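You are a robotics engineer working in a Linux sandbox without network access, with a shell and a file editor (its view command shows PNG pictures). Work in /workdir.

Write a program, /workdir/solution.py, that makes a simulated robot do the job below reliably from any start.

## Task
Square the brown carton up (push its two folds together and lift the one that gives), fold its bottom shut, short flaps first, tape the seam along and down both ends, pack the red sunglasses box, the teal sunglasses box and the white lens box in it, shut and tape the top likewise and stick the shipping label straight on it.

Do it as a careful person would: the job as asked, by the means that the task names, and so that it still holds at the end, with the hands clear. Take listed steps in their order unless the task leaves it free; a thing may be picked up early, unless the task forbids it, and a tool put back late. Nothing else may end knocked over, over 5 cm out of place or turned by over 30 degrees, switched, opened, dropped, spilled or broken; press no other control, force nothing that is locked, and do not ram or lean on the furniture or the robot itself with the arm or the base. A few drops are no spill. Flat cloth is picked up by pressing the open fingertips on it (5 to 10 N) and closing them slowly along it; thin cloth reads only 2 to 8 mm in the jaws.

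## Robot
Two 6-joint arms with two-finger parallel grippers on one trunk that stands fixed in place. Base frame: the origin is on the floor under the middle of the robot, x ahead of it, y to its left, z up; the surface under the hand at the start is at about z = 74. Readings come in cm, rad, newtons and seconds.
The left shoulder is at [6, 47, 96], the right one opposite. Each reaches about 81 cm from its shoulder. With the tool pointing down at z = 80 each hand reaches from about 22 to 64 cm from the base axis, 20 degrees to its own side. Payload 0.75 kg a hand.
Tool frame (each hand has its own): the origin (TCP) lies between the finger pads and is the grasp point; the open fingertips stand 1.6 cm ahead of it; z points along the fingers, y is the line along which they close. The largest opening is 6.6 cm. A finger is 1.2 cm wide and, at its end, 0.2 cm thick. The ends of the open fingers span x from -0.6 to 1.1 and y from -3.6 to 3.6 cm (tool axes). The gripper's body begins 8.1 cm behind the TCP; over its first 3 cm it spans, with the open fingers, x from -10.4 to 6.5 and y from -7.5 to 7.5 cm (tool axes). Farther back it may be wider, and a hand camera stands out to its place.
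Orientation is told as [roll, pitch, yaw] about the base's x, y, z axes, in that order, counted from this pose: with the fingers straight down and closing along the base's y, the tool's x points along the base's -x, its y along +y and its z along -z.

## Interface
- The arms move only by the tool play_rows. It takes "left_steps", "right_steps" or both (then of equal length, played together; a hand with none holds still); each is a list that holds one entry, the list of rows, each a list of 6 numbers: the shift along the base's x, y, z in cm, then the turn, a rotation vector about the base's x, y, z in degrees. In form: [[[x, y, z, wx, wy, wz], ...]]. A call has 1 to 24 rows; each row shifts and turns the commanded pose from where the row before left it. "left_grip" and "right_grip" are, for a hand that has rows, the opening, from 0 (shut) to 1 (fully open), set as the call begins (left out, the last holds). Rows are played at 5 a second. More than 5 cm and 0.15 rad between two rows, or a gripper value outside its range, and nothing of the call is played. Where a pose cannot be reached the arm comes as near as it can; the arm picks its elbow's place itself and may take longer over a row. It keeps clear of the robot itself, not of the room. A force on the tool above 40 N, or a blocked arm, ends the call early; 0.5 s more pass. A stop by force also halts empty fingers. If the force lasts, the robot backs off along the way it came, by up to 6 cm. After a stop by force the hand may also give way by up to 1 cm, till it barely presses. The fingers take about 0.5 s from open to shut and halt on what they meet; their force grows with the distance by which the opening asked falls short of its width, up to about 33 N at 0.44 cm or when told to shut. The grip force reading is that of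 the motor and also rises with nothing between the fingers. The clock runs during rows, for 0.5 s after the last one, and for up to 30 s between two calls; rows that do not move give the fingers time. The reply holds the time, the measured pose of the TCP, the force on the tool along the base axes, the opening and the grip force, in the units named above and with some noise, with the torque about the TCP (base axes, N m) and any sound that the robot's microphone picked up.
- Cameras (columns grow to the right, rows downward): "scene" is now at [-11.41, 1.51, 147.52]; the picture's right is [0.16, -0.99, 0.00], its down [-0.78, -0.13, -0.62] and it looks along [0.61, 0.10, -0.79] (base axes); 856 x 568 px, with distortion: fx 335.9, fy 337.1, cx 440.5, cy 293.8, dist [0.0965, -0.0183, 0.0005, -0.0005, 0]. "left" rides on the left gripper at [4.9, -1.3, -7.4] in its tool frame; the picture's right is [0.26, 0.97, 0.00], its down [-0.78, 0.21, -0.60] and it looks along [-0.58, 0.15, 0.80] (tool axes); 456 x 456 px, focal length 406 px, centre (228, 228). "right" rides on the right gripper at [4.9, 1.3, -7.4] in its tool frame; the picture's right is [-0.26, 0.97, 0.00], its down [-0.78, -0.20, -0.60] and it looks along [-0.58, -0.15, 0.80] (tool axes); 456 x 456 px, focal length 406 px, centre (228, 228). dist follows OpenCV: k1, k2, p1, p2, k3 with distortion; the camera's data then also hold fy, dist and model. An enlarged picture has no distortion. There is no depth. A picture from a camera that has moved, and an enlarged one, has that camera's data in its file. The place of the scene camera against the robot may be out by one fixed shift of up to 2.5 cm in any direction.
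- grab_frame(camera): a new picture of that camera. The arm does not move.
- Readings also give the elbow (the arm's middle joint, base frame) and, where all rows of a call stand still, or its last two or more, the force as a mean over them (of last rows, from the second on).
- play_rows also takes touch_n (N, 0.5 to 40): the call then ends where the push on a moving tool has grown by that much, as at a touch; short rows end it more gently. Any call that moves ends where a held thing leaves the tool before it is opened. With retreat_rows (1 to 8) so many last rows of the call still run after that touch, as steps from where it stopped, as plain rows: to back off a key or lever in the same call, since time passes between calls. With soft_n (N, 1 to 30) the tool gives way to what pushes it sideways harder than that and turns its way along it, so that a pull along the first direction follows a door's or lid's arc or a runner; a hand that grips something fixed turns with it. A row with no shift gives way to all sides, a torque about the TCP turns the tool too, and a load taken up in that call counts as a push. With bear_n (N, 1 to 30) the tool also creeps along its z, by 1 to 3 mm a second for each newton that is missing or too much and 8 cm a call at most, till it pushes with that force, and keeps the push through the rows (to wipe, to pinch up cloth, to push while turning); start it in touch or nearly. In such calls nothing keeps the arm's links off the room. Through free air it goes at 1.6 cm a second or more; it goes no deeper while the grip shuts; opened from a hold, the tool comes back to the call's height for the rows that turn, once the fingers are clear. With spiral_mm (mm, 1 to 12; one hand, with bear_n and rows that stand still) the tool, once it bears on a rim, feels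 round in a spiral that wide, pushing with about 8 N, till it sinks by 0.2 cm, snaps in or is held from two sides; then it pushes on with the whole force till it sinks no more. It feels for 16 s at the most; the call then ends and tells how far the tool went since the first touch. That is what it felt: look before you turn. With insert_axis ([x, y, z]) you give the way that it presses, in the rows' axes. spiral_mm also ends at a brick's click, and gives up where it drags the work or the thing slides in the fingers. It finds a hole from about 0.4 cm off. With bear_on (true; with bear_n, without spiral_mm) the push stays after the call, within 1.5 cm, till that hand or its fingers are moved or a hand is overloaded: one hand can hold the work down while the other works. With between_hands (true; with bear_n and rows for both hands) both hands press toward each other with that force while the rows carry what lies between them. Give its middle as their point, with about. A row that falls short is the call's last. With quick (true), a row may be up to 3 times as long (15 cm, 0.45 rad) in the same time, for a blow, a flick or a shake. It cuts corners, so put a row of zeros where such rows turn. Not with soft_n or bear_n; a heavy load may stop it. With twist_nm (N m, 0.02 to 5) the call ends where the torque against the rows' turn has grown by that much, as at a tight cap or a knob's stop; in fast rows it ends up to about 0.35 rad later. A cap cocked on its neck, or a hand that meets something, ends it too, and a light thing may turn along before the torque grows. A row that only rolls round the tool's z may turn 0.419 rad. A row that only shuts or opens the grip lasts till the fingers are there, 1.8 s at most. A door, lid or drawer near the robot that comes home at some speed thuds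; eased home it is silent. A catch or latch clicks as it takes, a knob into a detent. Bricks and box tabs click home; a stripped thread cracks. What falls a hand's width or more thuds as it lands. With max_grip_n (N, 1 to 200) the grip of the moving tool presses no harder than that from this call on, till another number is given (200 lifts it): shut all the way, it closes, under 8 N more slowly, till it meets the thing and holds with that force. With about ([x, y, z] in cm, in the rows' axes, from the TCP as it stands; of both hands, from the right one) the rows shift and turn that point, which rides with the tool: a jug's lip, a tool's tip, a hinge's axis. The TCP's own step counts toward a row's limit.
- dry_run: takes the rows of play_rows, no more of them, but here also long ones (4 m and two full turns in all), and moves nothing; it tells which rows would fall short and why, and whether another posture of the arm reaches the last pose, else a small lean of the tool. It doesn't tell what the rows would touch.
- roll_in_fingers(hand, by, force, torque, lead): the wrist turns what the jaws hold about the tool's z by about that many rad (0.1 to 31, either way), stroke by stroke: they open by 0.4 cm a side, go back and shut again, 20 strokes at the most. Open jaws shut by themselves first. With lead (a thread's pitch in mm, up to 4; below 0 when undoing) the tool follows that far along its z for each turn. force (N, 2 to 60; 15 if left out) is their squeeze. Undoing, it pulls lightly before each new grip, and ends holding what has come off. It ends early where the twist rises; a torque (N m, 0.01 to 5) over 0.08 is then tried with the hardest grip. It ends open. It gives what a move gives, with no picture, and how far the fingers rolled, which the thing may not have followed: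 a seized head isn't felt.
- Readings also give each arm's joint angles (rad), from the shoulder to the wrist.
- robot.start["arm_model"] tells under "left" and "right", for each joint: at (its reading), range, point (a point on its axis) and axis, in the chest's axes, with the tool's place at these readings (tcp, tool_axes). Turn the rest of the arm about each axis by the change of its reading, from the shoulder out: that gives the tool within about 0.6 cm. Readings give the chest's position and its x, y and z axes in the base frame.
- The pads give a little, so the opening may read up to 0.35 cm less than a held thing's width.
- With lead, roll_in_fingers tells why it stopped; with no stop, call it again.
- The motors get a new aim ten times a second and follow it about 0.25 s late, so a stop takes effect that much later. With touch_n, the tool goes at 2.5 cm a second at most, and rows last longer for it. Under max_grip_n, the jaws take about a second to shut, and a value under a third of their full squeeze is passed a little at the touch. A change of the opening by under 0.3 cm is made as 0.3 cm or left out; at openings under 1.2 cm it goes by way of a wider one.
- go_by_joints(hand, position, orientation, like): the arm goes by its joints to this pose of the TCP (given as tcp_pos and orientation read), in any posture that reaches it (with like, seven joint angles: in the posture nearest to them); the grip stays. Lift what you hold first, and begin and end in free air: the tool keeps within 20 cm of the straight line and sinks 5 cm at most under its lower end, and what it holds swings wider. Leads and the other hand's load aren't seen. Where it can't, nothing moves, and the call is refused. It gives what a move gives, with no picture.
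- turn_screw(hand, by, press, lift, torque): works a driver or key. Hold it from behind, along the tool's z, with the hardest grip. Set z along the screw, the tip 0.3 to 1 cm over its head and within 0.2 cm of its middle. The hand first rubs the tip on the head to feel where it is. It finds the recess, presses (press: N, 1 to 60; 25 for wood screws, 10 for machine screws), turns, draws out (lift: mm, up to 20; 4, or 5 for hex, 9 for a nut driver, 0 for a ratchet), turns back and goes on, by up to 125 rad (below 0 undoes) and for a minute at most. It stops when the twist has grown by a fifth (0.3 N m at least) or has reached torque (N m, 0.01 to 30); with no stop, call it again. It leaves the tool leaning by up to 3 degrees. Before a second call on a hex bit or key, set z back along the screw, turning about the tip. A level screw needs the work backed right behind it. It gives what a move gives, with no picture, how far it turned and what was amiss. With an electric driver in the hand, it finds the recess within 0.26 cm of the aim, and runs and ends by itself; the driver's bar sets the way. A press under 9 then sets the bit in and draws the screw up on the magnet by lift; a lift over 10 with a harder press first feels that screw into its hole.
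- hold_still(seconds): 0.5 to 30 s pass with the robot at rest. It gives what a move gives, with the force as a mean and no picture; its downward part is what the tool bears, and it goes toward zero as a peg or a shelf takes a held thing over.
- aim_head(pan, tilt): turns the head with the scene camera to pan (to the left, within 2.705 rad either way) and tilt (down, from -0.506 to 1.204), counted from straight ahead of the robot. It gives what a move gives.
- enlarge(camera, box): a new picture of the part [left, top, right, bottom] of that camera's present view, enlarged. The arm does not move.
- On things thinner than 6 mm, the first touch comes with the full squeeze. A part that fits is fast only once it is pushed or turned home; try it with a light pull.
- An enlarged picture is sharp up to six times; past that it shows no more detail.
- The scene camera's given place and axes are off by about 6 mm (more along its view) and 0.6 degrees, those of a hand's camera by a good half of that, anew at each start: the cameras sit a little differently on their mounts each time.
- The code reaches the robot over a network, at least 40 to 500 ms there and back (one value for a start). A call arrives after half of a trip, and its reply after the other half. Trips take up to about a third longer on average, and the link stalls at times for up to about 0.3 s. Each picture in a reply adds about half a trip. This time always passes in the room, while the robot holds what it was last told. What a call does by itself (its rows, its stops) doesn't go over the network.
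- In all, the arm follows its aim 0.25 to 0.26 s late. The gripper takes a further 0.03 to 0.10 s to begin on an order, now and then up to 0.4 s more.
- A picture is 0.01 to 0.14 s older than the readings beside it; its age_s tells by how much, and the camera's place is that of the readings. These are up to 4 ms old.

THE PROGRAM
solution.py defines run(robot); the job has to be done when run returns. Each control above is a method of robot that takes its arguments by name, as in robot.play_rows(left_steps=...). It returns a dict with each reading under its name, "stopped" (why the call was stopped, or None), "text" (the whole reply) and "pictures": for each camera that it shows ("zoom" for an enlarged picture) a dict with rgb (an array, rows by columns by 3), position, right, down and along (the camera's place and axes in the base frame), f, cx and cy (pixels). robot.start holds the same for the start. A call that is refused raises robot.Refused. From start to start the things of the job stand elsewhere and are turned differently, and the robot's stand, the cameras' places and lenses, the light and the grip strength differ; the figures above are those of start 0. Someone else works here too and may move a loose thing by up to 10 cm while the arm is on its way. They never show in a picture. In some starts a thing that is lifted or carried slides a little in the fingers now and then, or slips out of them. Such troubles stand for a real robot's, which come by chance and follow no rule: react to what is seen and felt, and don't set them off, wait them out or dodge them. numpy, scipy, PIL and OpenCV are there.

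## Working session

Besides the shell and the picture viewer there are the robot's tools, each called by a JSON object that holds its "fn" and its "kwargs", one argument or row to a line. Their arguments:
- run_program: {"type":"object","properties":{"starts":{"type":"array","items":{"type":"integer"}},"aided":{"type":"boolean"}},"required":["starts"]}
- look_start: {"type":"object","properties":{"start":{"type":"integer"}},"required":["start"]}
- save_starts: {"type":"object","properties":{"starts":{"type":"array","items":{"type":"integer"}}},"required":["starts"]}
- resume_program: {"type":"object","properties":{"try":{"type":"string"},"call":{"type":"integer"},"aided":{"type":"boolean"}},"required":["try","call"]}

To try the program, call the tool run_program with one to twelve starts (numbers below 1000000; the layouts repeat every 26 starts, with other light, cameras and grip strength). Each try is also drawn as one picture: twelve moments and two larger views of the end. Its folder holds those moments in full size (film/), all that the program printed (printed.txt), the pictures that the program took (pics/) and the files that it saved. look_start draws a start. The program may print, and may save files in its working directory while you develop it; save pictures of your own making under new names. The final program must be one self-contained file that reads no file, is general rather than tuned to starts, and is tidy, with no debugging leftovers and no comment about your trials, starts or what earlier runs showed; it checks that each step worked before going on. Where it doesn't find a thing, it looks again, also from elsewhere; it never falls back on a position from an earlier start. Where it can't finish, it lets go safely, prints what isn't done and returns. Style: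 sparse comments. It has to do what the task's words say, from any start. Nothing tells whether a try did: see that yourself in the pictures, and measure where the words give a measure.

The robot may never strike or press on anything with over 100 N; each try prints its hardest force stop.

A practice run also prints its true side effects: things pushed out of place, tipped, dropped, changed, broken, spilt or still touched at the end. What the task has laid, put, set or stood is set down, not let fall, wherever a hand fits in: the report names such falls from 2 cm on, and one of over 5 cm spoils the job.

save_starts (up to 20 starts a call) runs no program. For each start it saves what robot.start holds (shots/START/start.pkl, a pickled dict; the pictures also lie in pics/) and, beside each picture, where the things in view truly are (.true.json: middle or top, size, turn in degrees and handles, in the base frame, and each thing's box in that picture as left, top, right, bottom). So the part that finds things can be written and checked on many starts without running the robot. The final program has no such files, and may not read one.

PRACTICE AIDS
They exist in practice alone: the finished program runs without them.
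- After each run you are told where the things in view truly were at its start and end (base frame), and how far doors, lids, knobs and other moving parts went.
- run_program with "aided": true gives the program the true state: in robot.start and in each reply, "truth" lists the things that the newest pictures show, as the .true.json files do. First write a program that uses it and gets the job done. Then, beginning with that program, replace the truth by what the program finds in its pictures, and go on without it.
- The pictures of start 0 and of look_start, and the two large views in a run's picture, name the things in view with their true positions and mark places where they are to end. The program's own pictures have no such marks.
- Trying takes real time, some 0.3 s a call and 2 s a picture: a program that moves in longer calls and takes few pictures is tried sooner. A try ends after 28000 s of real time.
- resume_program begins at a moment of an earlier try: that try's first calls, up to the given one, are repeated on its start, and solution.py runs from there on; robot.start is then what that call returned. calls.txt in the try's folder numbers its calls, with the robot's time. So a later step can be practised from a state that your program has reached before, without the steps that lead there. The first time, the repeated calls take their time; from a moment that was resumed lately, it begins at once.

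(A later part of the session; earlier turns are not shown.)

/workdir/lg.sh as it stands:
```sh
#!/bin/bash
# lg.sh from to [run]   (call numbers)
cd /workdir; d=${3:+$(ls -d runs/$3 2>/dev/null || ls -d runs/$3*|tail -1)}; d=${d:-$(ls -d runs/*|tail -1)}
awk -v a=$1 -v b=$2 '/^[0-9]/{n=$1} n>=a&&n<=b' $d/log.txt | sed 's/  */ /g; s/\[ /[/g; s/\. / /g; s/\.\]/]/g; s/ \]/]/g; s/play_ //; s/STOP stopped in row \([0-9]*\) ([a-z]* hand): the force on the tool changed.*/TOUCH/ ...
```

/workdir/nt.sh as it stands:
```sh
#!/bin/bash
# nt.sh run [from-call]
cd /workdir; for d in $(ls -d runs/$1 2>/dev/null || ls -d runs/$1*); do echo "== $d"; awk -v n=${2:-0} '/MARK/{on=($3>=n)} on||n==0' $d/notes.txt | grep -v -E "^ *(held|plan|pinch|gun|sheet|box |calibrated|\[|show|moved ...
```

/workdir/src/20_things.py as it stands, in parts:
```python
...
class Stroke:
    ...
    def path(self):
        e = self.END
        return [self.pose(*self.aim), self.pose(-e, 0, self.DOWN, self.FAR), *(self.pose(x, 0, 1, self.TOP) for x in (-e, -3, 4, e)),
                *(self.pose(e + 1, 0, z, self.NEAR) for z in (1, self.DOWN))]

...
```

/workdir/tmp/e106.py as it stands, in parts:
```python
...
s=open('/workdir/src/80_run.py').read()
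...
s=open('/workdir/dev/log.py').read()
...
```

View /workdir/tmp/m.png

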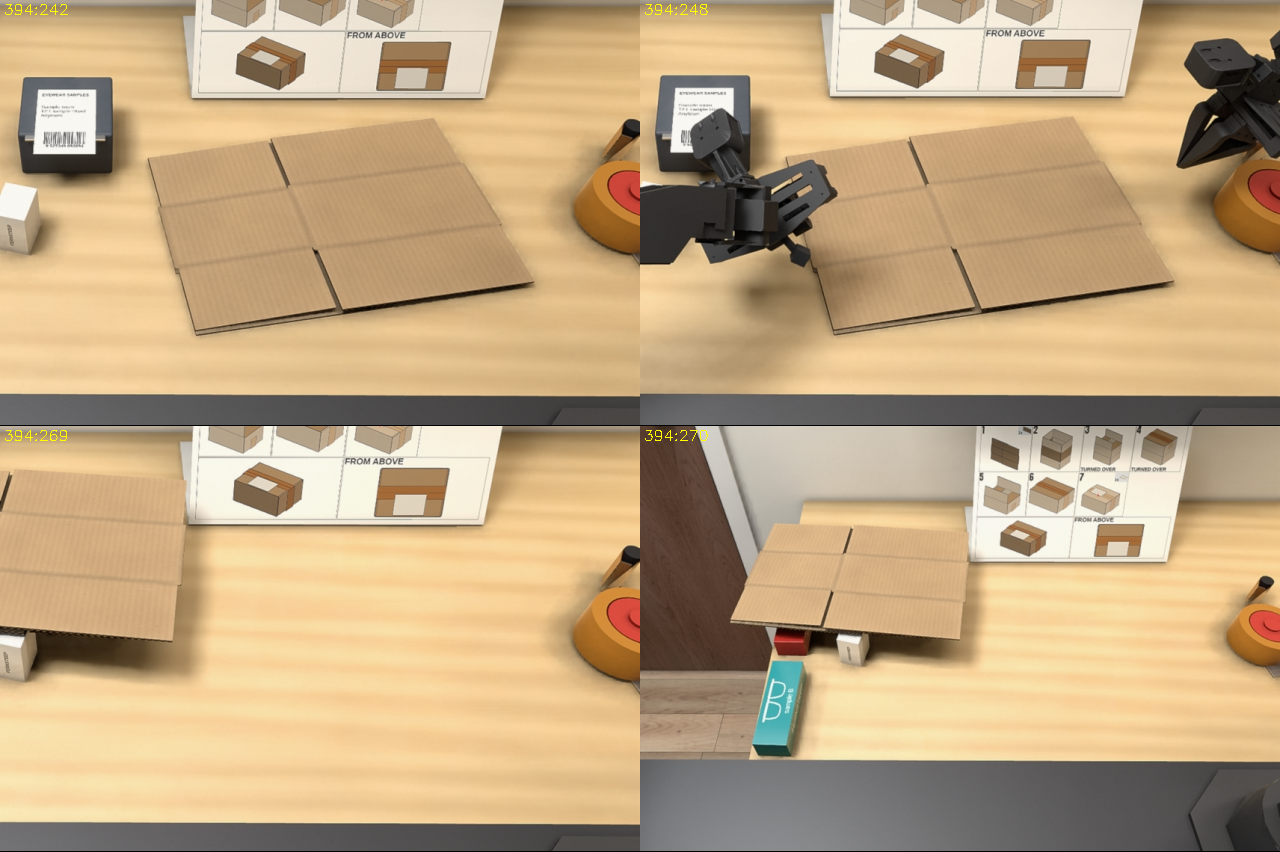

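```bash
cd /workdir; W=170 ./nt.sh 113_start86 | tail -42; sed -n '/def clasp/,$p' src/60_tape.py
```

```text
 pair 2.0
@427 LOOK 430 z88 [35.8 -13.4 -39.6 89.5 84.8 86 52.3 52.4] | truth None None {}
@430 LOOK 433 z88 [35.7 -13.5 -39.1 91.7 86.9 90.4 56.2 50.8] | truth None None {}
 tape [0 0 0 0 0 0 0 0 0 0 0 0] [0 0 0] [0 0 0]
 gap gun 2.2
 press 0.03 0.11 33.2
 WALL 475 aim [-11.11 -1.11 -4.96 114] free [-12.57 0.06 -8.1] true [-12.57 0.06 -8.1] rise 113 axis [-0.01 1 0.04]
 press 0.01 0.03 33.2
 WALL 539 aim [9.81 -0.72 -0.59 30] free [11.49 0.07 -3.44] true [11.79 0.01 -3.99] rise 32 axis [0.01 1 0.03]
 press 0.4 0.0 33.5
 WALL 549 aim [9.65 -0.53 -2.38 30] free [11.19 0.03 -4.79] true [11.85 0.02 -5.07] rise 33 axis [0.01 1 0.01]
@566 LOOK 570 z88 [37 -14.1 -38.1 91.7 90 90 90 90] | truth None None {}
 tape [1 1 1 1 1 1 1 1 1 1 1 1] [1 1 1] [1 1 1]
@575 LOOK 579 z88 [37 -14.3 -37.7 91.7 90 90 90 90] | truth None None {}
@581 LOOK 584 z88 [36.9 -14.1 -38.3 91.7 90 90 90 90] | truth None None {}
 pair 1.72
@608 LOOK 612 lies [52.4 -2.7 -47.1 90 0 0 0 0] | truth None None {}
 TROUBLE 615 the carton has been moved
@620 LOOK 624 lies [52.6 -3 -48.1 90 0 0 0 0] | truth None None {}
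 TROUBLE 633 the fingers have missed a flap
@641 LOOK 645 lies [55.5 0.7 -46.5 90 0 0 0 0] | truth None None {}
 TROUBLE 655 the fingers have missed a flap
@663 LOOK 667 lies [57.3 3.9 -36.9 90 0 0 0 0] | truth None None {}
 TROUBLE 676 the fingers have missed a flap
@683 LOOK 687 z79 [55 3.7 148.2 90 -2.3 2.1 -2.9 3.1] | truth None None {}
 pair -7.74
 pair -7.74
 pair -7.74
 pair -12.3
 TROUBLE 688 the arms find no way to work together there
@692 LOOK 695 z88 [55.5 3.8 148.4 90 90 90 90 90] | truth None None {}
 pair -8.39
 pair -8.39
 pair -8.39
 pair -12.93
 TROUBLE 696 the arms find no way to work together there
@700 LOOK 703 z88 [55.5 3.7 148.5 90 90 90 90 90] | truth None None {}
 pair -8.47
 pair -8.47
 pair -8.47
 pair -13.0
 TROUBLE 704 the arms find no way to work together there
    def clasp(self, steps, swings=(0,), lifting=True):
        """Takes the carton by its ends, between two finger pads to lift it or four fingertips to slide it, and leads it through the steps.

        Each gives the point between the hands, the carton's turn about the upright and the part of the hands' roll."""
        K, rig, ends = self.carton, self.rig, self.ends("short")
        axis = np.cross(EZ, K.b * np.sign(K.b[0]))

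        def options(side):
            _, u, _ = K.hinge(*ends[side])
            for first, swing, lean, q in product(range(-60, 16, 15), swings, (50,) if lifting else (35, 28, 22), (1, -1)):
                R = tool(sin(lean) * u - cos(lean) * EZ, q * (cos(lean) * u + sin(lean) * EZ if lifting else np.cross(EZ, u)))
                path = []
                for p, yaw, part in steps:
                    S = turn(EZ, yaw) @ turn(axis, first + part * swing) @ R
                    path.append(tip(p - 12.36 * turn(EZ, yaw) @ u + lifting * OPEN / 2 * q * S[:, 1], S))
                cost = (swings[0] - swing) / 50 + abs(first + 0.4 * swings[0]) / 100 + (50 - lean) / 50
                ready = [shifted(path[0], 4 * EZ - 5.5 * u), shifted(path[0], -2.5 * u)]
                yield cost, ready + path + [shifted(path[-1], -4.5 * turn(EZ, yaw) @ u)], u

        plan = self.pair(options, self.around("carton"), OPEN)
        paths, inward = ({s: plan[s][i] for s in SIDES} for i in (0, 1))
        self.approach(paths, OPEN)
        rig.move({s: paths[s][1] for s in SIDES}, speed=6)
        for s in SIDES:
            rig.settle(s, paths[s][1][0])
        spans = []
        while len(spans) < 3 or spans[-3] - spans[-1] > 0.5 or spans[-1] > 2.5:
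            if spans and spans[-1] < 5 and min(-rig.force(s) @ inward[s] for s in SIDES) > 19:
                break
            if len(spans) > 10:
                raise Trouble("the carton isn't between the hands")
            rig.move({s: shifted(rig.aim[s], (0.5 if spans else 1.5) * inward[s]) for s in SIDES}, speed=3)
            spans.append(sum((paths[s][2][0] - rig.pose(s)[0]) @ inward[s] for s in SIDES))
        lag = {s: rig.aim[s][0] - paths[s][2][0] for s in SIDES}
        for i, (_, yaw, _) in enumerate(steps[1:] + steps[-1:]):
            rig.move({s: shifted(paths[s][3 + i], turn(EZ, yaw) @ lag[s]) for s in SIDES}, speed=4, turning=15)
            self.eye.show("clasp %d" % i, K.middle, 24)
        rig.move({s: [shifted(rig.aim[s], z * EZ - 3 * turn(EZ, steps[-1][1]) @ inward[s]) for z in (3, 7)] for s in SIDES})

    def push(self, d):
        """Moves the carton sideways with two fingertips against a long wall."""
        K, way, plans = self.carton, unit(d), []
        wall = K.top - 3 * EZ - (K.WIDE + K.BOARD) * way
        for side in SIDES:
            options = []
            for lean, q in product(range(-40, 31, 10), (1, -1)):
                poses = (tip(wall - s * way, tool(sin(lean) * way - cos(lean) * EZ, q * K.a)) for s in np.arange(0.4, 7, 0.4))
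                for at in islice((pose for pose in poses if clearance(arm_balls(side, *pose, OPEN, True), K.blocks()) > -0.2), 1):
                    options.append((abs(lean - 20) / 40, [shifted(at, s) for s in (8 * EZ - 2 * way, -2 * way, d, d - 2 * way, d + 8 * EZ - 2 * way)]))
            plans.append((*choose(side, options, self.around("carton"), OPEN), side))
        suits, path, side = max(plans, key=lambda p: p[0])
        note("shove", side, suits, d, path[1][1][:, 2])
        if suits < 0:
            raise NoPlan("no hand gets behind the carton")
        self.approach({side: path}, OPEN)
        self.rig.move({side: path[1:3]}, speed=4)
        self.rig.move({side: path[3:]}, speed=8)
        self.carton = Carton(K.middle + d, K.a, EZ, K.corner, K.flaps)

    def shift(self, goal):
        """Slides the carton along on its bottom, or carries it while it stands on its flaps."""
        K = self.carton
        start, end, yaw = K.top - 3 * EZ, goal.top - 3 * EZ, wrap(goal.yaw - K.yaw, 180)
        if K.based and abs((end - start) @ K.b) > 1.5:
            with suppress(NoPlan):
                return self.push((end - start) @ K.b * K.b)
        if K.based:
            self.clasp([(start, 0, 0), (end, yaw, 0)], lifting=False)
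        else:
            self.clasp([(start, 0, 0), (start + 2.5 * EZ, 0, 0), (end + 2.5 * EZ, yaw, 0), (end, yaw, 0)])
        self.carton = Carton(goal.middle, heading(K.yaw + yaw), EZ, K.corner, K.flaps)

    def tip_over(self, place, yaw):
        """Lifts the carton by a top corner of each end and rolls it onto its side, where it then lies at about this place and turn."""
        K = self.carton
        twist, back = wrap(yaw - K.yaw, 180), K.b * np.sign(K.b[0])
        away = turn(EZ, twist) @ back
        axis, edge = np.cross(EZ, away), level(place, TABLE) - 9.6 * away
        start = K.top - 6.3 * back - 2.3 * EZ
        over = [edge + turn(axis, t - 90) @ (16.8 * away + 15.2 * EZ) for t in (32, 45, 60, 76, 90)]
        steps = [(start, 0, 0), (start + 4 * EZ, 0, 0.25), (level((start + over[0]) / 2, over[0][2] + 1.5), twist / 2, 0.6), (over[0] + 1.5 * EZ, twist, 1)]
        self.clasp(steps + [(p, twist, 1) for p in over[1:]], (75, 60, 45, 30))
        self.carton = Carton.lying(edge + 13.6 * away, azimuth(away) - 90, 90, True)
```

```bash
cd /workdir; W=150 ./lg.sh 581 690 113_start86 | grep -v enlar | cut -c1-150; python3 tmp/pp.py 3 520 113.86:584 113.86:611 113.86:615 113.86:623 113.86:627 113.86:644 113.86:649 113.86:666 113.86:686
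```

```text
MARK turn_over
582 L d[0 0 0] tip[27.8 51.1 106.4] F[-0 0 -1] g4.0 
583 R d[0 0 0] tip[26.9 -51.5 105.9] F[2 0 1] g6.6 
586 {left_grip: 1.0} L d[0 0 -0] tip[27.8 51.1 106.4] F[1 0 -0] g6.6 
587 L d[-5.5 -59.8 -10.1] tip[23.6 -8.3 96.4] F[-0 4 -1] g6.6 
588 L d[-3.9 -2.2 -0.9] tip[19.7 -10.8 95.5] F[1 6 0] g6.6 
589 R d[18.4 19.8 -11.1] tip[44.5 -30.5 95.6] F[-3 -0 0] g6.6 
591 L d[2.4 -1.8 -4] tip[21.9 -12.5 91.3] F[-0 6 0] g6.6 R d[-2.3 1.8 -4] tip[42.4 -28.6 92.1] F[0 -1 1] g6.6 
592 L d[0.2 -0.4 1] tip[22.1 -13 92.3] F[-0 7 -0] g6.6 
593 R d[0 -0.3 0.4] tip[42.3 -28.7 92.1] F[-0 0 0] g6.6 
594 L d[1.2 -0.9 0] tip[23.4 -14.1 92.4] F[-1 6 -0] g6.6 R d[-1.2 0.9 -0] tip[41 -28 91.3] F[3 0 -1] g6.6 
595 L d[0.4 -0.3 0] tip[23.7 -14.3 92.4] F[-0 6 -0] g6.6 R d[-0.4 0.3 -0] tip[40.6 -27.8 91.3] F[4 -0 -1] g6.6 
596 L d[0.4 -0.3 0] tip[23.8 -14.7 92.4] F[-4 2 3] g6.6 R d[-0.4 0.3 -0] tip[40.4 -27.6 91.3] F[6 -3 -1] g6.6 
597 L d[0.4 -0.3 0] tip[23.7 -15 92.3] F[-6 13 1] g6.6 R d[-0.4 0.3 -0] tip[40.5 -27.5 91.4] F[10 -5 -3] g6.6 
598 L d[0.4 -0.3 0] tip[23.5 -15.5 92.3] F[-9 17 2] g6.6 R d[-0.4 0.3 -0] tip[40.5 -27.5 91.4] F[14 -9 -3] g6.6 
599 L d[0.2 0.3 4.3] tip[23.3 -15.4 93.8] F[-9 -1 -1] g6.6 R d[0.1 0.2 4.4] tip[40.3 -27.5 95.4] F[8 -7 -2] g6.6 
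600 L d[-0.6 -1.9 3.5] tip[22.4 -17.5 96.3] F[-8 8 -3] g6.6 R d[-1.6 -2.9 3.5] tip[38.7 -30.2 98.8] F[9 -8 -1] g6.6 
601 L d[-0.4 -1.8 0.4] tip[21.6 -19.9 97] F[-8 1 -0] g6.6 R d[-1.4 -2.8 0.4] tip[37.4 -33.1 99.3] F[10 -8 -0] g6.6 
602 L d[3.6 3.8 -1.2] tip[25.5 -16.2 96.9] F[-9 1 2] g6.6 R d[3.5 3.7 -1.2] tip[40.7 -30.1 98.7] F[5 -10 2] g6.6 
604 L d[4.1 4.3 -1] tip[29.9 -12 97.1] F[-9 2 4] g6.6 R d[4 4.2 -1] tip[44.9 -26.3 97.5] F[6 -9 1] g6.6 
605 L d[4 4.2 -2.7] tip[34.7 -7.3 93.4] F[-5 1 -1] g6.6 R d[3.9 4.1 -2.7] tip[48.9 -22.2 94.8] F[3 -10 1] g6.6 
606 L d[2.9 3.1 -3.6] tip[37.7 -4.5 91.7] F[-6 3 4] g6.6 R d[2.9 3 -3.6] tip[52 -19.5 91.3] F[2 -8 2] g6.6 
607 L d[-3.4 3.1 -0.2] tip[35.4 -0.8 90.9] F[2 -3 -2] g6.6 R d[3.2 -3.1 0] tip[54 -20.5 91.3] F[-6 -1 1] g6.6 
608 L d[-2.3 2 7.1] tip[33 1.1 97.6] F[-0 0 -3] g6.6 R d[2.1 -2.1 7] tip[56.3 -22.7 98] F[-7 -1 -1] g6.6 
MARK turn_over
609 L d[-4.2 49.3 7.1] tip[28.4 50.9 106.4] F[2 0 1] g6.6 
610 R d[-30.1 -27.7 8] tip[26.9 -51.6 105.7] F[3 -0 2] g6.6 
613 R d[21.2 26 -4.3] tip[49.6 -26.1 103.2] F[-1 0 1] g6.6 
614 R d[-6.4 12.2 -5] tip[43.1 -12.8 98.2] F[0 0 1] g6.6 
616 {left_grip: 1.0} L d[0 0 -0] tip[28.2 50.9 106.3] F[1 0 -0] g6.6 
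617 {right_grip: 1.0} R d[0 -0 -0] tip[43 -12.8 98] F[-0 1 1] g6.6 
618 L d[-0 -0 0] tip[28.2 50.9 106.3] F[1 1 0] g6.6 
619 R d[-8.6 -42.8 6.6] tip[33.1 -57.1 103] F[0 -0 -1] g6.6 
620 R d[-6.2 4.6 2.6] tip[26.8 -51.6 105.6] F[0 0 -2] g6.6 
MARK turn_over
621 L d[0 0 0] tip[28.2 50.9 106.3] F[1 0 -0] g6.6 
622 R d[0 0 0] tip[26.8 -51.6 105.7] F[0 1 -1] g6.6 
625 R d[20.3 28 -5.1] tip[48.8 -23.8 102.5] F[-0 0 2] g6.6 
626 R d[-5.5 10.1 -4.1] tip[43.1 -13 98.3] F[1 -0 1] g6.6 
628 R d[0 0 -7] tip[43 -12.9 91.2] F[0 1 1] g6.6 
629 R d[-0 -0.4 0.3] tip[43 -13.1 91] F[0 1 0] g6.6 
630 R d[3.5 3 0] tip[46.1 -10.3 91.1] F[-2 -3 1] g6.6 
632 {right_grip: 0.0, max_grip_n: 200} R d[0.1 0.1 1.2] tip[46.4 -10.1 91.7] F[0 0 0] g0.0 
633 R d[0 0 0] tip[46.4 -10.1 91.7] F[-1 0 -0] g0.0 
634 {left_grip: 1.0} L d[0 0 -0] tip[28.1 50.9 106.4] F[1 -0 1] g6.6 
635 {right_grip: 0.45} R d[0 -0 -0] tip[46.4 -10.1 91.7] F[-1 0 0] g3.0 
636 L d[-0 -0 0] tip[28.1 50.9 106.4] F[0 0 -0] g6.6 
637 R d[-0 -0 2.5] tip[46.4 -10.3 92.9] F[0 1 -3] g3.0 
638 R d[-0 -0 2.5] tip[46.4 -10.3 95.3] F[-0 -0 -2] g3.0 
639 R d[-0 -0 2.5] tip[46.5 -10.3 97.7] F[0 -0 -3] g3.0 
640 R d[-10.1 -45.2 5.1] tip[35.3 -56.8 103.4] F[0 0 -1] g3.0 
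641 R d[-8.2 4.4 2.2] tip[26.9 -51.5 105.6] F[0 0 -1] g3.0 
MARK turn_over
642 L d[0 0 0] tip[28.1 50.9 106.4] F[0 -0 -1] g6.6 
643 R d[0 0 0] tip[26.9 -51.5 105.6] F[0 -1 -2] g3.0 
646 {right_grip: 1.0} R d[0 -0 -0] tip[26.9 -51.5 105.7] F[2 -0 1] g6.6 
647 R d[23.6 30.7 -4.6] tip[52 -21.1 102.9] F[-0 1 1] g6.6 
648 R d[-5.5 10.7 -4.6] tip[46.3 -9.6 98.2] F[-1 0 1] g6.6 
650 R d[0 0 -7] tip[46.2 -9.4 90.9] F[0 -0 1] g6.6 
651 R d[0.1 -0.5 0.7] tip[46.3 -9.8 90.5] F[1 1 -1] g6.6 
652 R d[3.4 3.1 0] tip[49.3 -7.1 91.3] F[-2 -3 2] g6.6 
654 {right_grip: 0.0, max_grip_n: 200} R d[0.1 0.1 1.2] tip[49.9 -7.2 92.4] F[-2 -6 3] g0.0 
655 R d[0 0 0] tip[49.8 -7.1 92.4] F[-2 -4 1] g0.0 
656 {left_grip: 1.0} L d[0 0 -0] tip[28.1 50.9 106.4] F[1 0 -1] g6.6 
657 {right_grip: 0.45} R d[0 -0 -0] tip[49.9 -7.1 92.4] F[-0 1 -0] g3.0 
658 L d[-0 -0 0] tip[28.1 50.9 106.4] F[-0 1 0] g6.6 
659 R d[-0 -0 2.5] tip[49.6 -7 92.8] F[0 1 -2] g3.0 
660 R d[-0 -0 2.5] tip[49.6 -7 95.2] F[-0 -1 -2] g3.0 
661 R d[-0 -0 2.5] tip[49.7 -6.9 97.8] F[-0 1 -2] g3.0 
662 R d[-11.8 -48.5 5.4] tip[37.2 -56.7 104.2] F[3 1 2] g3.0 
663 R d[-9.8 4.4 1.5] tip[26.9 -51.7 105.7] F[2 -1 0] g3.0 
MARK turn_over
664 L d[0 0 0] tip[28.1 50.9 106.5] F[0 1 1] g6.6 
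665 R d[0 0 0] tip[26.9 -51.7 105.7] F[3 1 1] g3.0 
668 {right_grip: 1.0} R d[0 -0 -0] tip[26.8 -51.6 105.7] F[2 0 0] g6.6 
669 R d[21.8 43 -9.1] tip[49.4 -7.5 97.8] F[-3 -2 1] g6.6 
671 R d[0.1 -0 -7] tip[49.6 -7.3 91.1] F[0 1 3] g6.6 
672 R d[-0 -0.4 0.6] tip[49.5 -7.6 90.6] F[1 1 -1] g6.6 
673 R d[2.8 3.7 0] tip[52.5 -5.1 91.3] F[-12 -18 7] g6.6 
675 {right_grip: 0.0, max_grip_n: 200} R d[0.1 0.1 1.2] tip[52.6 -4.6 92.3] F[-3 -4 2] g0.0 
676 R d[0 0 0] tip[52.6 -4.6 92.3] F[-4 -5 2] g0.0 
677 {left_grip: 1.0} L d[0 0 -0] tip[28.1 50.9 106.5] F[-1 -0 0] g6.6 
678 {right_grip: 0.45} R d[-0 0 -0] tip[52.3 -4.2 92.3] F[-2 -2 1] g3.0 
679 L d[-0 -0 0] tip[28.1 50.9 106.5] F[-0 -0 0] g6.6 
680 R d[-0 0 2.5] tip[52.2 -4.3 92.3] F[-1 -1 -2] g3.0 
681 R d[-0 0 2.5] tip[52.3 -4.3 94.8] F[0 0 -1] g3.0 
682 R d[-0 0 2.5] tip[52.2 -4 97.4] F[-0 -0 -2] g3.0 
683 R d[-24.6 -46.4 6.8] tip[27.2 -51.6 105.8] F[3 0 1] g3.0 
MARK turn_over
684 L d[0 0 0] tip[28.1 50.9 106.5] F[1 -0 -0] g6.6 
685 R d[0 0 0] tip[27.2 -51.6 105.8] F[2 0 1] g3.0 
689 {left_grip: 1.0} L d[0 0 -0] tip[28.1 50.9 106.5] F[0 0 1] g6.6 
690 {right_grip: 0.76} R d[0 -0 -0] tip[27 -51.6 105.7] F[2 -0 0] g5.0 
```

View /workdir/tmp/m.png

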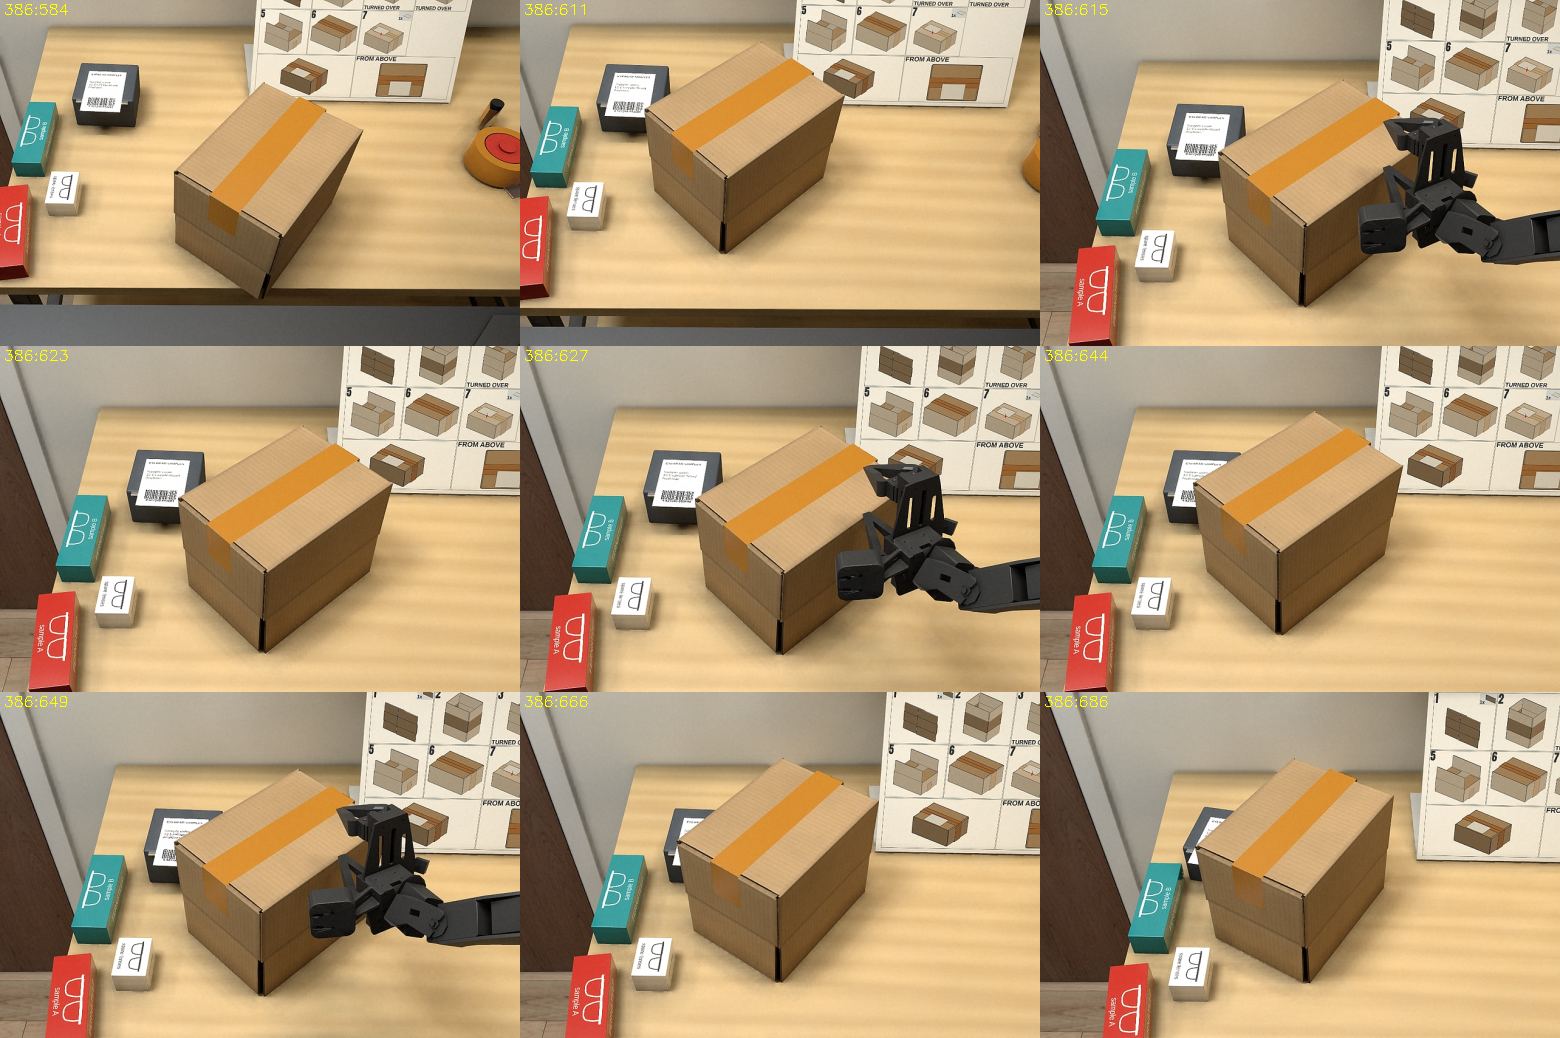

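```bash
cd /workdir; cat > tmp/t9.py <<'E'
import glob,re,os
for d in sorted(glob.glob('runs/1[01]*_start*')):
    if not os.path.exists(d+'/notes.txt') or int(d[5:8]) not in (103,105,108,110,113): continue
    L=open(d+'/notes.txt').read().split('\n'); out=[]; on=False
    for l in L:
        if l.startswith('MARK'): on='turn_over' in l
        elif on and l.startswith('LOOK'):
            m=re.match(r'LOOK (\d+) (\S+) \[([^\]]*)\]',l); v=[float(x) for x in m.group(3).split()]
            out.append('%s:%s(%.0f,%.0f,%.0f)'%(m.group(1),m.group(2),*v[:3]))
        elif on and l.startswith('TROUBLE'): out.append('T')
    if out: print(d[5:],' '.join(out)[:200])
E
python3 tmp/t9.py; sed -n '/def carton(/,/def gun/p' src/40_eye.py | head -90; grep -n "def taped_over" -A12 src/40_eye.py
```

```text
    def carton(self, K, others=()):
        """The carton near where it is expected; else anywhere, and also as it may be after a mishap if that fits much better."""
        view = self.zoom(K.middle, 27)
        _, share, seen = self.fit_carton(Match(view, K.middle, "brown", 0.08, self.arms(view)), K)
        note("carton", round(share, 2))
        if share < 0.6 or norm(seen.middle - K.middle) > 8:
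            view = self.zoom(vec(42, -10, TABLE + 6), 38, 0.7)
            match = Match(view, K.middle, "brown", 0.08, self.arms(view))
            fits = [self.fit_carton(match, other, 2.5) for other in (seen, *others)]
            note("wide", [(round(f[0]), round(f[1], 2)) for f in fits])
            _, share, seen = max(fits, key=lambda f: f[0] * (1.25 if f is fits[0] else 1))
        if share < 0.4:
            raise Trouble("the carton isn't to be seen")
        return seen

    def moved(self, shape, row, p, radius, colour, weight, least=1.3, farthest=99):
        """The new row of a shape that is clearly seen somewhere else than where it was, else None."""
        view, fixed = self.zoom(p, radius), [0] * (len(row) - 3)
        match = Match(view, p, colour, weight, self.arms(view))
        q, score, _ = match.search(shape, row, [4, 4, 10] + fixed, 1500)
        here = match.search(shape, row, [0.2, 0.2, 0.5] + fixed, 30)[1]
        note("moved?", colour, (q - row)[:3], round(score), round(here))
        clear = score > max(here, 0) + 0.3 * least * radius and norm((q - row)[:2]) < farthest
        return tuple(q) if clear and norm((q - row)[:3] / (1, 1, 4)) > least else None

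    def carton_moved(self, K, least=1.3):
        return self.moved(self.shape(K), self.row(K), K.middle, 27, "brown", 0.08, least)

    def box_moved(self, name, item):
        return self.moved(lambda q: box_panels(q, item.size, TABLE, name != "white"), vec(*item.centre[:2], item.yaw), item.centre, 16, name, 0.4, farthest=12)

    @staticmethod
    def tape_on_top(view, points, across):
        orange = view.colour("orange")
        return np.mean([view.at(orange, np.array(points) + d * across) for d in np.linspace(-1.2, 1.2, 5)], axis=0) > 0.4

    def taped_over(self, K):
        return self.tape_on_top(self.zoom(K.top, 20), [K.top + x * K.a for x in range(-11, 12, 2)], K.axes[:, 1]).sum() > 6

    @staticmethod
    def tape_on_wall(view, points, across):
        """Whether each of the points is yellower than the card beside it, which may be in deep shade."""
        log = np.log(blur(view.rgb, 0.7) + 4)
        on, beside = (np.mean([view.at(log[..., 1] - log[..., 2], np.array(points) + d * across) for d in ds], axis=0)
                      for ds in ((-1, 0, 1), (-5.5, -4.5, 4.5, 5.5)))
        return on - beside > 0.15
330:    def taped_over(self, K):
331-        return self.tape_on_top(self.zoom(K.top, 20), [K.top + x * K.a for x in range(-11, 12, 2)], K.axes[:, 1]).sum() > 6
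332-
333-    @staticmethod
334-    def tape_on_wall(view, points, across):
335-        """Whether each of the points is yellower than the card beside it, which may be in deep shade."""
336-        log = np.log(blur(view.rgb, 0.7) + 4)
337-        on, beside = (np.mean([view.at(log[..., 1] - log[..., 2], np.array(points) + d * across) for d in ds], axis=0)
338-                      for ds in ((-1, 0, 1), (-5.5, -4.5, 4.5, 5.5)))
339-        return on - beside > 0.15
```

```bash
cd /workdir; grep -n "MARK\|LOOK" runs/113_start86/notes.txt | sed -n 30,40p | cut -c1-150; cat dev/log.py; sed -n 1,140p src/40_eye.py | sed -n '/def shape/,/def carton(/p'
```

```text
134:   MARK shut 414 t=899
136:   LOOK 419 z88 [ 35.5 -14.1 -38.3  89.7  81.4  88.   45.   36.2] | truth None None {}
139:   MARK shut 427 t=947
141:   LOOK 430 z88 [ 35.8 -13.4 -39.6  89.5  84.8  86.   52.3  52.4] | truth None None {}
142:   MARK tape 430 t=957
144:   LOOK 433 z88 [ 35.7 -13.5 -39.1  91.7  86.9  90.4  56.2  50.8] | truth None None {}
184:   MARK tape 566 t=1183
186:   LOOK 570 z88 [ 37.  -14.1 -38.1  91.7  90.   90.   90.   90. ] | truth None None {}
189:   MARK tidy 575 t=1201
191:   LOOK 579 z88 [ 37.  -14.3 -37.7  91.7  90.   90.   90.   90. ] | truth None None {}
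193:   MARK turn_over 581 t=1210


np.set_printoptions(suppress=True, precision=2, linewidth=200, legacy="1.25")
TRUTH, NOTES = {}, open("notes.txt", "w")


def note(*a):
    print("  ", *a, file=NOTES, flush=True)


class Logged:
    """Writes every call to log.txt."""
    def __init__(self, robot):
        self.r, self.start, self.Refused, self.n, self.f, self.rig = robot, robot.start, robot.Refused, 0, open("log.txt", "w"), None

    def __getattr__(self, name):
        def call(**kw):
            s = getattr(self.r, name)(**kw)
            self.n += 1
            if "truth" in s:
                TRUTH.update({t["name"].replace("brown carton ", ""): dict(t, n=self.n) for t in s["truth"]})
            line = "%d %s %s" % (self.n, name[:5], {k: (round(v, 2) if isinstance(v, float) else v) for k, v in kw.items() if "steps" not in k and k not in ("position", "orientation", "like", "box")} or "")
            for side in SIDES:
                if side + "_steps" in kw or kw.get("hand") == side or name == "hold_still":
                    R = Rotation.from_euler("xyz", s[side + "_orientation"]).as_matrix() @ DOWN
                    d = np.sum(kw.get(side + "_steps", [[[0] * 6]])[0], 0)
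                    line += " %s d%s tip%s F%s g%.1f" % (side[0].upper(), np.round(d[:3], 1), np.round(vec(*s[side + "_tcp_pos"]) + 1.6 * R[:, 2], 1), np.round(s[side + "_wrist_force"]), s[side + "_finger_gap"])
            self.f.write(line + (" STOP " + str(s["stopped"]) if s.get("stopped") else "") + " " + str(s.get("sound", "") or "") + "\n")
            if "out of reach" in s.get("text", ""):
                self.f.write("   TEXT " + " ".join(l for l in s["text"].splitlines() if "reach" in l)[:600] + str([np.degrees(s[k + "_joint angles"]).round() for k in SIDES]) + "\n")
            self.f.flush()
            return s
        return call


def mark(j, tag):
    """A point to resume from."""
    import pickle
    if not isinstance(j.rig.robot, Logged):
        return
    def flat(o):
        return ("obj", type(o).__name__, {k: v for k, v in o.__dict__.items() if k != "rgb"}) if isinstance(o, (Item, Carton, View)) else {k: flat(v) for k, v in o.items()} if isinstance(o, dict) else type(o)(map(flat, o)) if type(o) in (tuple, list) else o
    n = j.rig.robot.n + globals().get("BASE", 0)
    keep = {"job": flat({k: v for k, v in j.__dict__.items() if k not in ("rig", "eye")}), "order": j.rig.order, "offsets": j.rig.offsets, "lost": j.rig.lost, "load": j.rig.load, "n": n,
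            "eye": flat({k: v for k, v in j.eye.__dict__.items() if k in ("correction", "near", "edge", "sightings", "touches")})}
    if keep["eye"].get("frame"): keep["eye"]["frame"] = dict(keep["eye"]["frame"], rgb=np.zeros((568, 856, 3), np.uint8)[:0])
    pickle.dump(keep, open("mark_%d.pkl" % n, "wb"))
    note("MARK", tag, n, "t=%.0f" % j.rig.state["clock"])
    j.rig.robot.f.write("MARK %s\n" % tag)


def resumed(robot):
    import pickle, base64
    global BASE
    def back(o):
        if isinstance(o, tuple) and len(o) == 3 and isinstance(o[0], str) and o[0] == "obj":
            x = object.__new__(globals()[o[1]]); x.__dict__.update(o[2]); return x
        return {k: back(v) for k, v in o.items()} if isinstance(o, dict) else type(o)(map(back, o)) if type(o) in (tuple, list) else o
    keep = pickle.loads(base64.b64decode(STATE))
    j = Job(Logged(robot))
    j.__dict__.update(back(keep["job"])); j.eye.__dict__.update(back(keep["eye"]))
    j.eye.scene()
    j.rig.order, j.rig.offsets, j.rig.lost, BASE = keep["order"], keep["offsets"], keep["lost"], keep["n"]
    j.rig.load = keep.get("load", j.rig.load)
    return j




def show(self, tag, p=None, r=24):
    if tag == "wall":
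        s, was = p, p.hold
        free = s.at; s.hold = self.gun_held(was); A = s.axes.T @ self.rig.pose("right")[1] @ gun_in_hand(s.hold)[1]
        note("WALL", self.rig.robot.n, "aim", s.aim, "free", free, "true", s.at, "rise %.0f" % np.degrees(np.arctan2(-A[2, 0], -A[0, 0])), "axis", A[:, 2]); s.hold = was
        return
    t = {k.replace(" flap", "").replace("bottom", "B").replace("top", "T"): round(v["now"]) for k, v in TRUTH.items() if "now" in v and v["n"] >= self.rig.robot.n - 3}
    if any(w in tag for w in SHOW):
        self.zoom(vec(42, -10, 85) if p is None else p, r)
        note("show", tag, self.rig.robot.n)


Eye.show, SHOW, TROUBLES, LAST = show, ("inside", "hanging", "before pinch", "clasp 3", "led"), 6, 99
_persist_look = Job.look


def look(self):
    K = _persist_look(self)
    t = TRUTH.get("brown carton", {})
    a = {k.split()[0][0] + k.split()[1][0]: round(v["now"]) for k, v in TRUTH.items() if "now" in v and v["n"] >= self.rig.robot.n - 2}
    note("LOOK", self.rig.robot.n + globals().get("BASE", 0), "lies" if K.lies else "z%.0f" % K.middle[2], Eye.row(K).round(1), "| truth", t.get("centre"), t.get("yaw"), str(a).replace("'", "").replace(": ", ""))
    return K


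Job.look = look


def run(robot):
    import time
    j = resumed(robot) if "STATE" in globals() and robot.start["clock"] > 1 else Job(Logged(robot))
    steps, persist = j.steps()[getattr(j, "stage", 0):LAST + 1], j.persist
    Job.steps = lambda self: steps
    count = iter(range(getattr(j, "stage", 0), 99))

    def staged(self, step, rounds):
        self.stage = next(count)
        return persist(step, rounds)
    Job.persist = staged
    print("UNDONE", j.work(), "cpu", round(time.process_time()))
```

```bash
cd /workdir; sed -i "s/    for l in L:/    for l in map(str.strip,L):/" tmp/t9.py; python3 tmp/t9.py; python3 tmp/pp.py 4 400 113.86:603 $(for s in 84 85 87 88 89 91 92 93 95; do grep "show clasp 3" runs/113_start$s/notes.txt | awk -v s=$s '{print "113."s":"$4}'; done)
```

```text
103_start13 554:z88(36,-14,-39) 581:lies(45,-8,-7) 600:z79(39,-16,-36)
103_start14 533:z88(39,-13,-40) 560:lies(43,-12,-46) 580:z79(40,-16,-36)
103_start15 590:z88(35,-13,-41) 617:z88(48,-6,-44) 641:lies(43,-12,-44) 662:z79(35,-3,-68)
103_start16 790:z88(39,-17,-38) 816:lies(45,-11,-36) 837:z79(35,-4,-67)
103_start17 839:z88(39,-16,-36) 865:lies(44,-11,-48) 886:z79(37,-16,-41)
103_start18 568:z88(36,-14,-42) 594:lies(44,-12,-44) 615:z79(38,-16,-38)
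103_start19 524:z88(38,-17,-45) 552:z88(47,-4,-45) 576:lies(43,-12,-45) 597:z79(38,-16,-38)
103_start20 508:z88(37,-13,-40) 534:lies(45,-10,-48) 555:z79(38,-15,-36)
103_start22 541:z88(37,-15,-44) 568:z88(49,-7,-42) 592:lies(43,-12,-46) 613:z79(36,-3,-69)
103_start23 645:z88(38,-16,-43) 672:z88(48,-5,-45) 697:lies(44,-11,-44) 718:z79(38,-16,-42)
103_start24 590:z88(35,-13,-43) 617:z88(49,-6,-44) 641:lies(43,-12,-45) 661:z79(34,-3,-67)
105_start25 800:z88(39,-16,-39) 827:z88(48,-5,-49) 852:lies(44,-12,-49) 873:z79(38,-15,-40)
105_start26 533:z88(36,-13,-42) 560:lies(44,-11,-46) 581:z79(39,-16,-36)
105_start27 717:z88(37,-14,-40) 744:z88(48,-5,-43) 769:lies(43,-12,-44) 790:z79(39,-17,-35)
105_start29 577:z88(37,-14,-38) 602:lies(44,-11,-47) 623:z79(34,-3,-66)
105_start34 948:z88(42,-18,-39) 974:lies(44,-12,-43) 995:z79(38,-16,-41)
105_start36 585:z88(38,-17,-44) 612:z88(47,-4,-52) 637:lies(44,-11,-48) 658:z79(39,-16,-41)
105_start41 716:z88(37,-15,-40) 742:lies(45,-10,-46) 763:z79(35,-3,-71)
105_start45 525:z88(36,-13,-42) 552:z79(48,-5,135)
105_start47 592:z88(41,-17,-45) 618:lies(45,-12,-43) 639:z79(41,-16,-37)
105_start49 801:z88(37,-14,-36) 827:lies(45,-10,-46) 848:z79(38,-15,-41)
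105_start54 549:z88(38,-17,-44) 576:z88(47,-4,-46) 600:lies(44,-11,-45) 621:z79(39,-16,-37)
108_start60 623:z88(40,-17,-40) 650:lies(44,-11,-45) 671:z79(38,-16,-40)
108_start61 547:z88(36,-13,-46) 575:lies(45,-11,-50) 595:z79(34,-4,-64)
108_start62 735:z88(41,-18,-36) 762:lies(44,-11,-48) 783:z79(38,-16,-41)
108_start63 573:z88(38,-14,-46) 599:lies(44,-12,-47) 620:z79(39,-16,-37)
108_start65 584:z88(37,-13,-38) 611:lies(44,-12,-45) 632:z79(35,-3,-63)
108_start66 985:z88(42,-15,-40) 1012:lies(44,-12,-46) 1032:z79(41,-16,-37)
108_start67 598:z88(38,-13,-38) 625:lies(45,-10,-46) 645:z79(35,-4,-63)
108_start68 627:z88(36,-15,-45) 654:lies(46,-9,-46) 675:z79(34,-3,-65)
108_start69 575:z88(36,-14,-42) 603:z88(48,-6,-46) 629:lies(43,-12,-47) 650:z79(38,-15,-40)
108_start70 581:z88(36,-13,-41) 610:lies(46,-10,-48) 631:z79(39,-16,-37)
108_start71 651:z88(38,-14,-28) 678:lies(43,-12,-44) 699:z79(38,-16,-40)
110_start72 528:z88(36,-13,-41) 556:z88(49,-6,-45) 581:lies(44,-12,-47) 602:z79(38,-16,-36)
110_start73 748:z88(42,-16,-42) 775:lies(46,-13,-46) T 782:lies(46,-12,-46) T 789:lies(46,-12,-46) T 796:lies(46,-13,-46) T 803:lies(46,-12,-46) T 810:lies(46,-12,-46) T 817:lies(46,-12,-47) T
110_start74 680:z88(36,-15,-45) 708:lies(44,-11,-49) 728:z79(36,-3,-69)
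110_start75 599:z88(35,-12,-36) 626:lies(44,-11,-44) 647:z79(38,-16,-42)
110_start76 711:z88(33,-12,-39) 738:lies(44,-12,-46) 759:z79(35,-2,-71)
110_start79 607:z88(38,-17,-44) 636:z79(48,-6,139) 662:lies(43,-12,-44) 683:z79(38,-16,-36)
110_start80 594:z88(38,-17,-43) 622:z88(48,-5,-46) 647:lies(43,-11,-43) 668:z79(39,-16,-37)
110_start81 569:z88(36,-13,-39) 596:lies(44,-11,-44) 617:z79(35,-4,-66)
110_start83 567:z88(41,-17,-44) 593:lies(44,-12,-47) 613:z79(40,-16,-39)
113_start84 550:z88(36,-14,-39) 577:lies(44,-11,-44) 597:z79(35,-3,-67)
113_start85 521:z88(37,-14,-38) 548:lies(44,-11,-46) 568:z79(38,-16,-39)
113_start86 584:z88(37,-14,-38) 612:lies(52,-3,-47) T 624:lies(53,-3,-48) T 645:lies(56,1,-46) T 667:lies(57,4,-37) T 687:z79(55,4,148) T 695:z88(56,4,148) T 703:z88(56,4,148) T
113_start87 553:z88(36,-14,-42) 580:lies(45,-10,-31) 601:z79(34,-3,-64)
113_start88 708:z88(39,-17,-43) 736:lies(44,-11,-46) 757:z79(38,-16,-42)
113_start89 716:z88(40,-16,-41) 744:z88(46,-4,-52) 769:lies(44,-12,-47) 790:z79(39,-16,-37)
113_start90 884:z88(36,-14,-43) 910:lies(45,-10,-46) 931:z79(38,-15,-40)
113_start91 587:z88(36,-13,-38) 614:lies(44,-11,-45) 635:z79(35,-3,-66)
113_start92 572:z88(40,-17,-44) 600:lies(43,-12,-44) 621:z79(39,-16,-38)
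113_start93 621:z88(35,-13,-38) 648:lies(45,-10,-44) 669:z79(35,-4,-65)
113_start95 729:z88(36,-14,-43) 757:lies(45,-10,-46) 778:z79(38,-16,-40)
```

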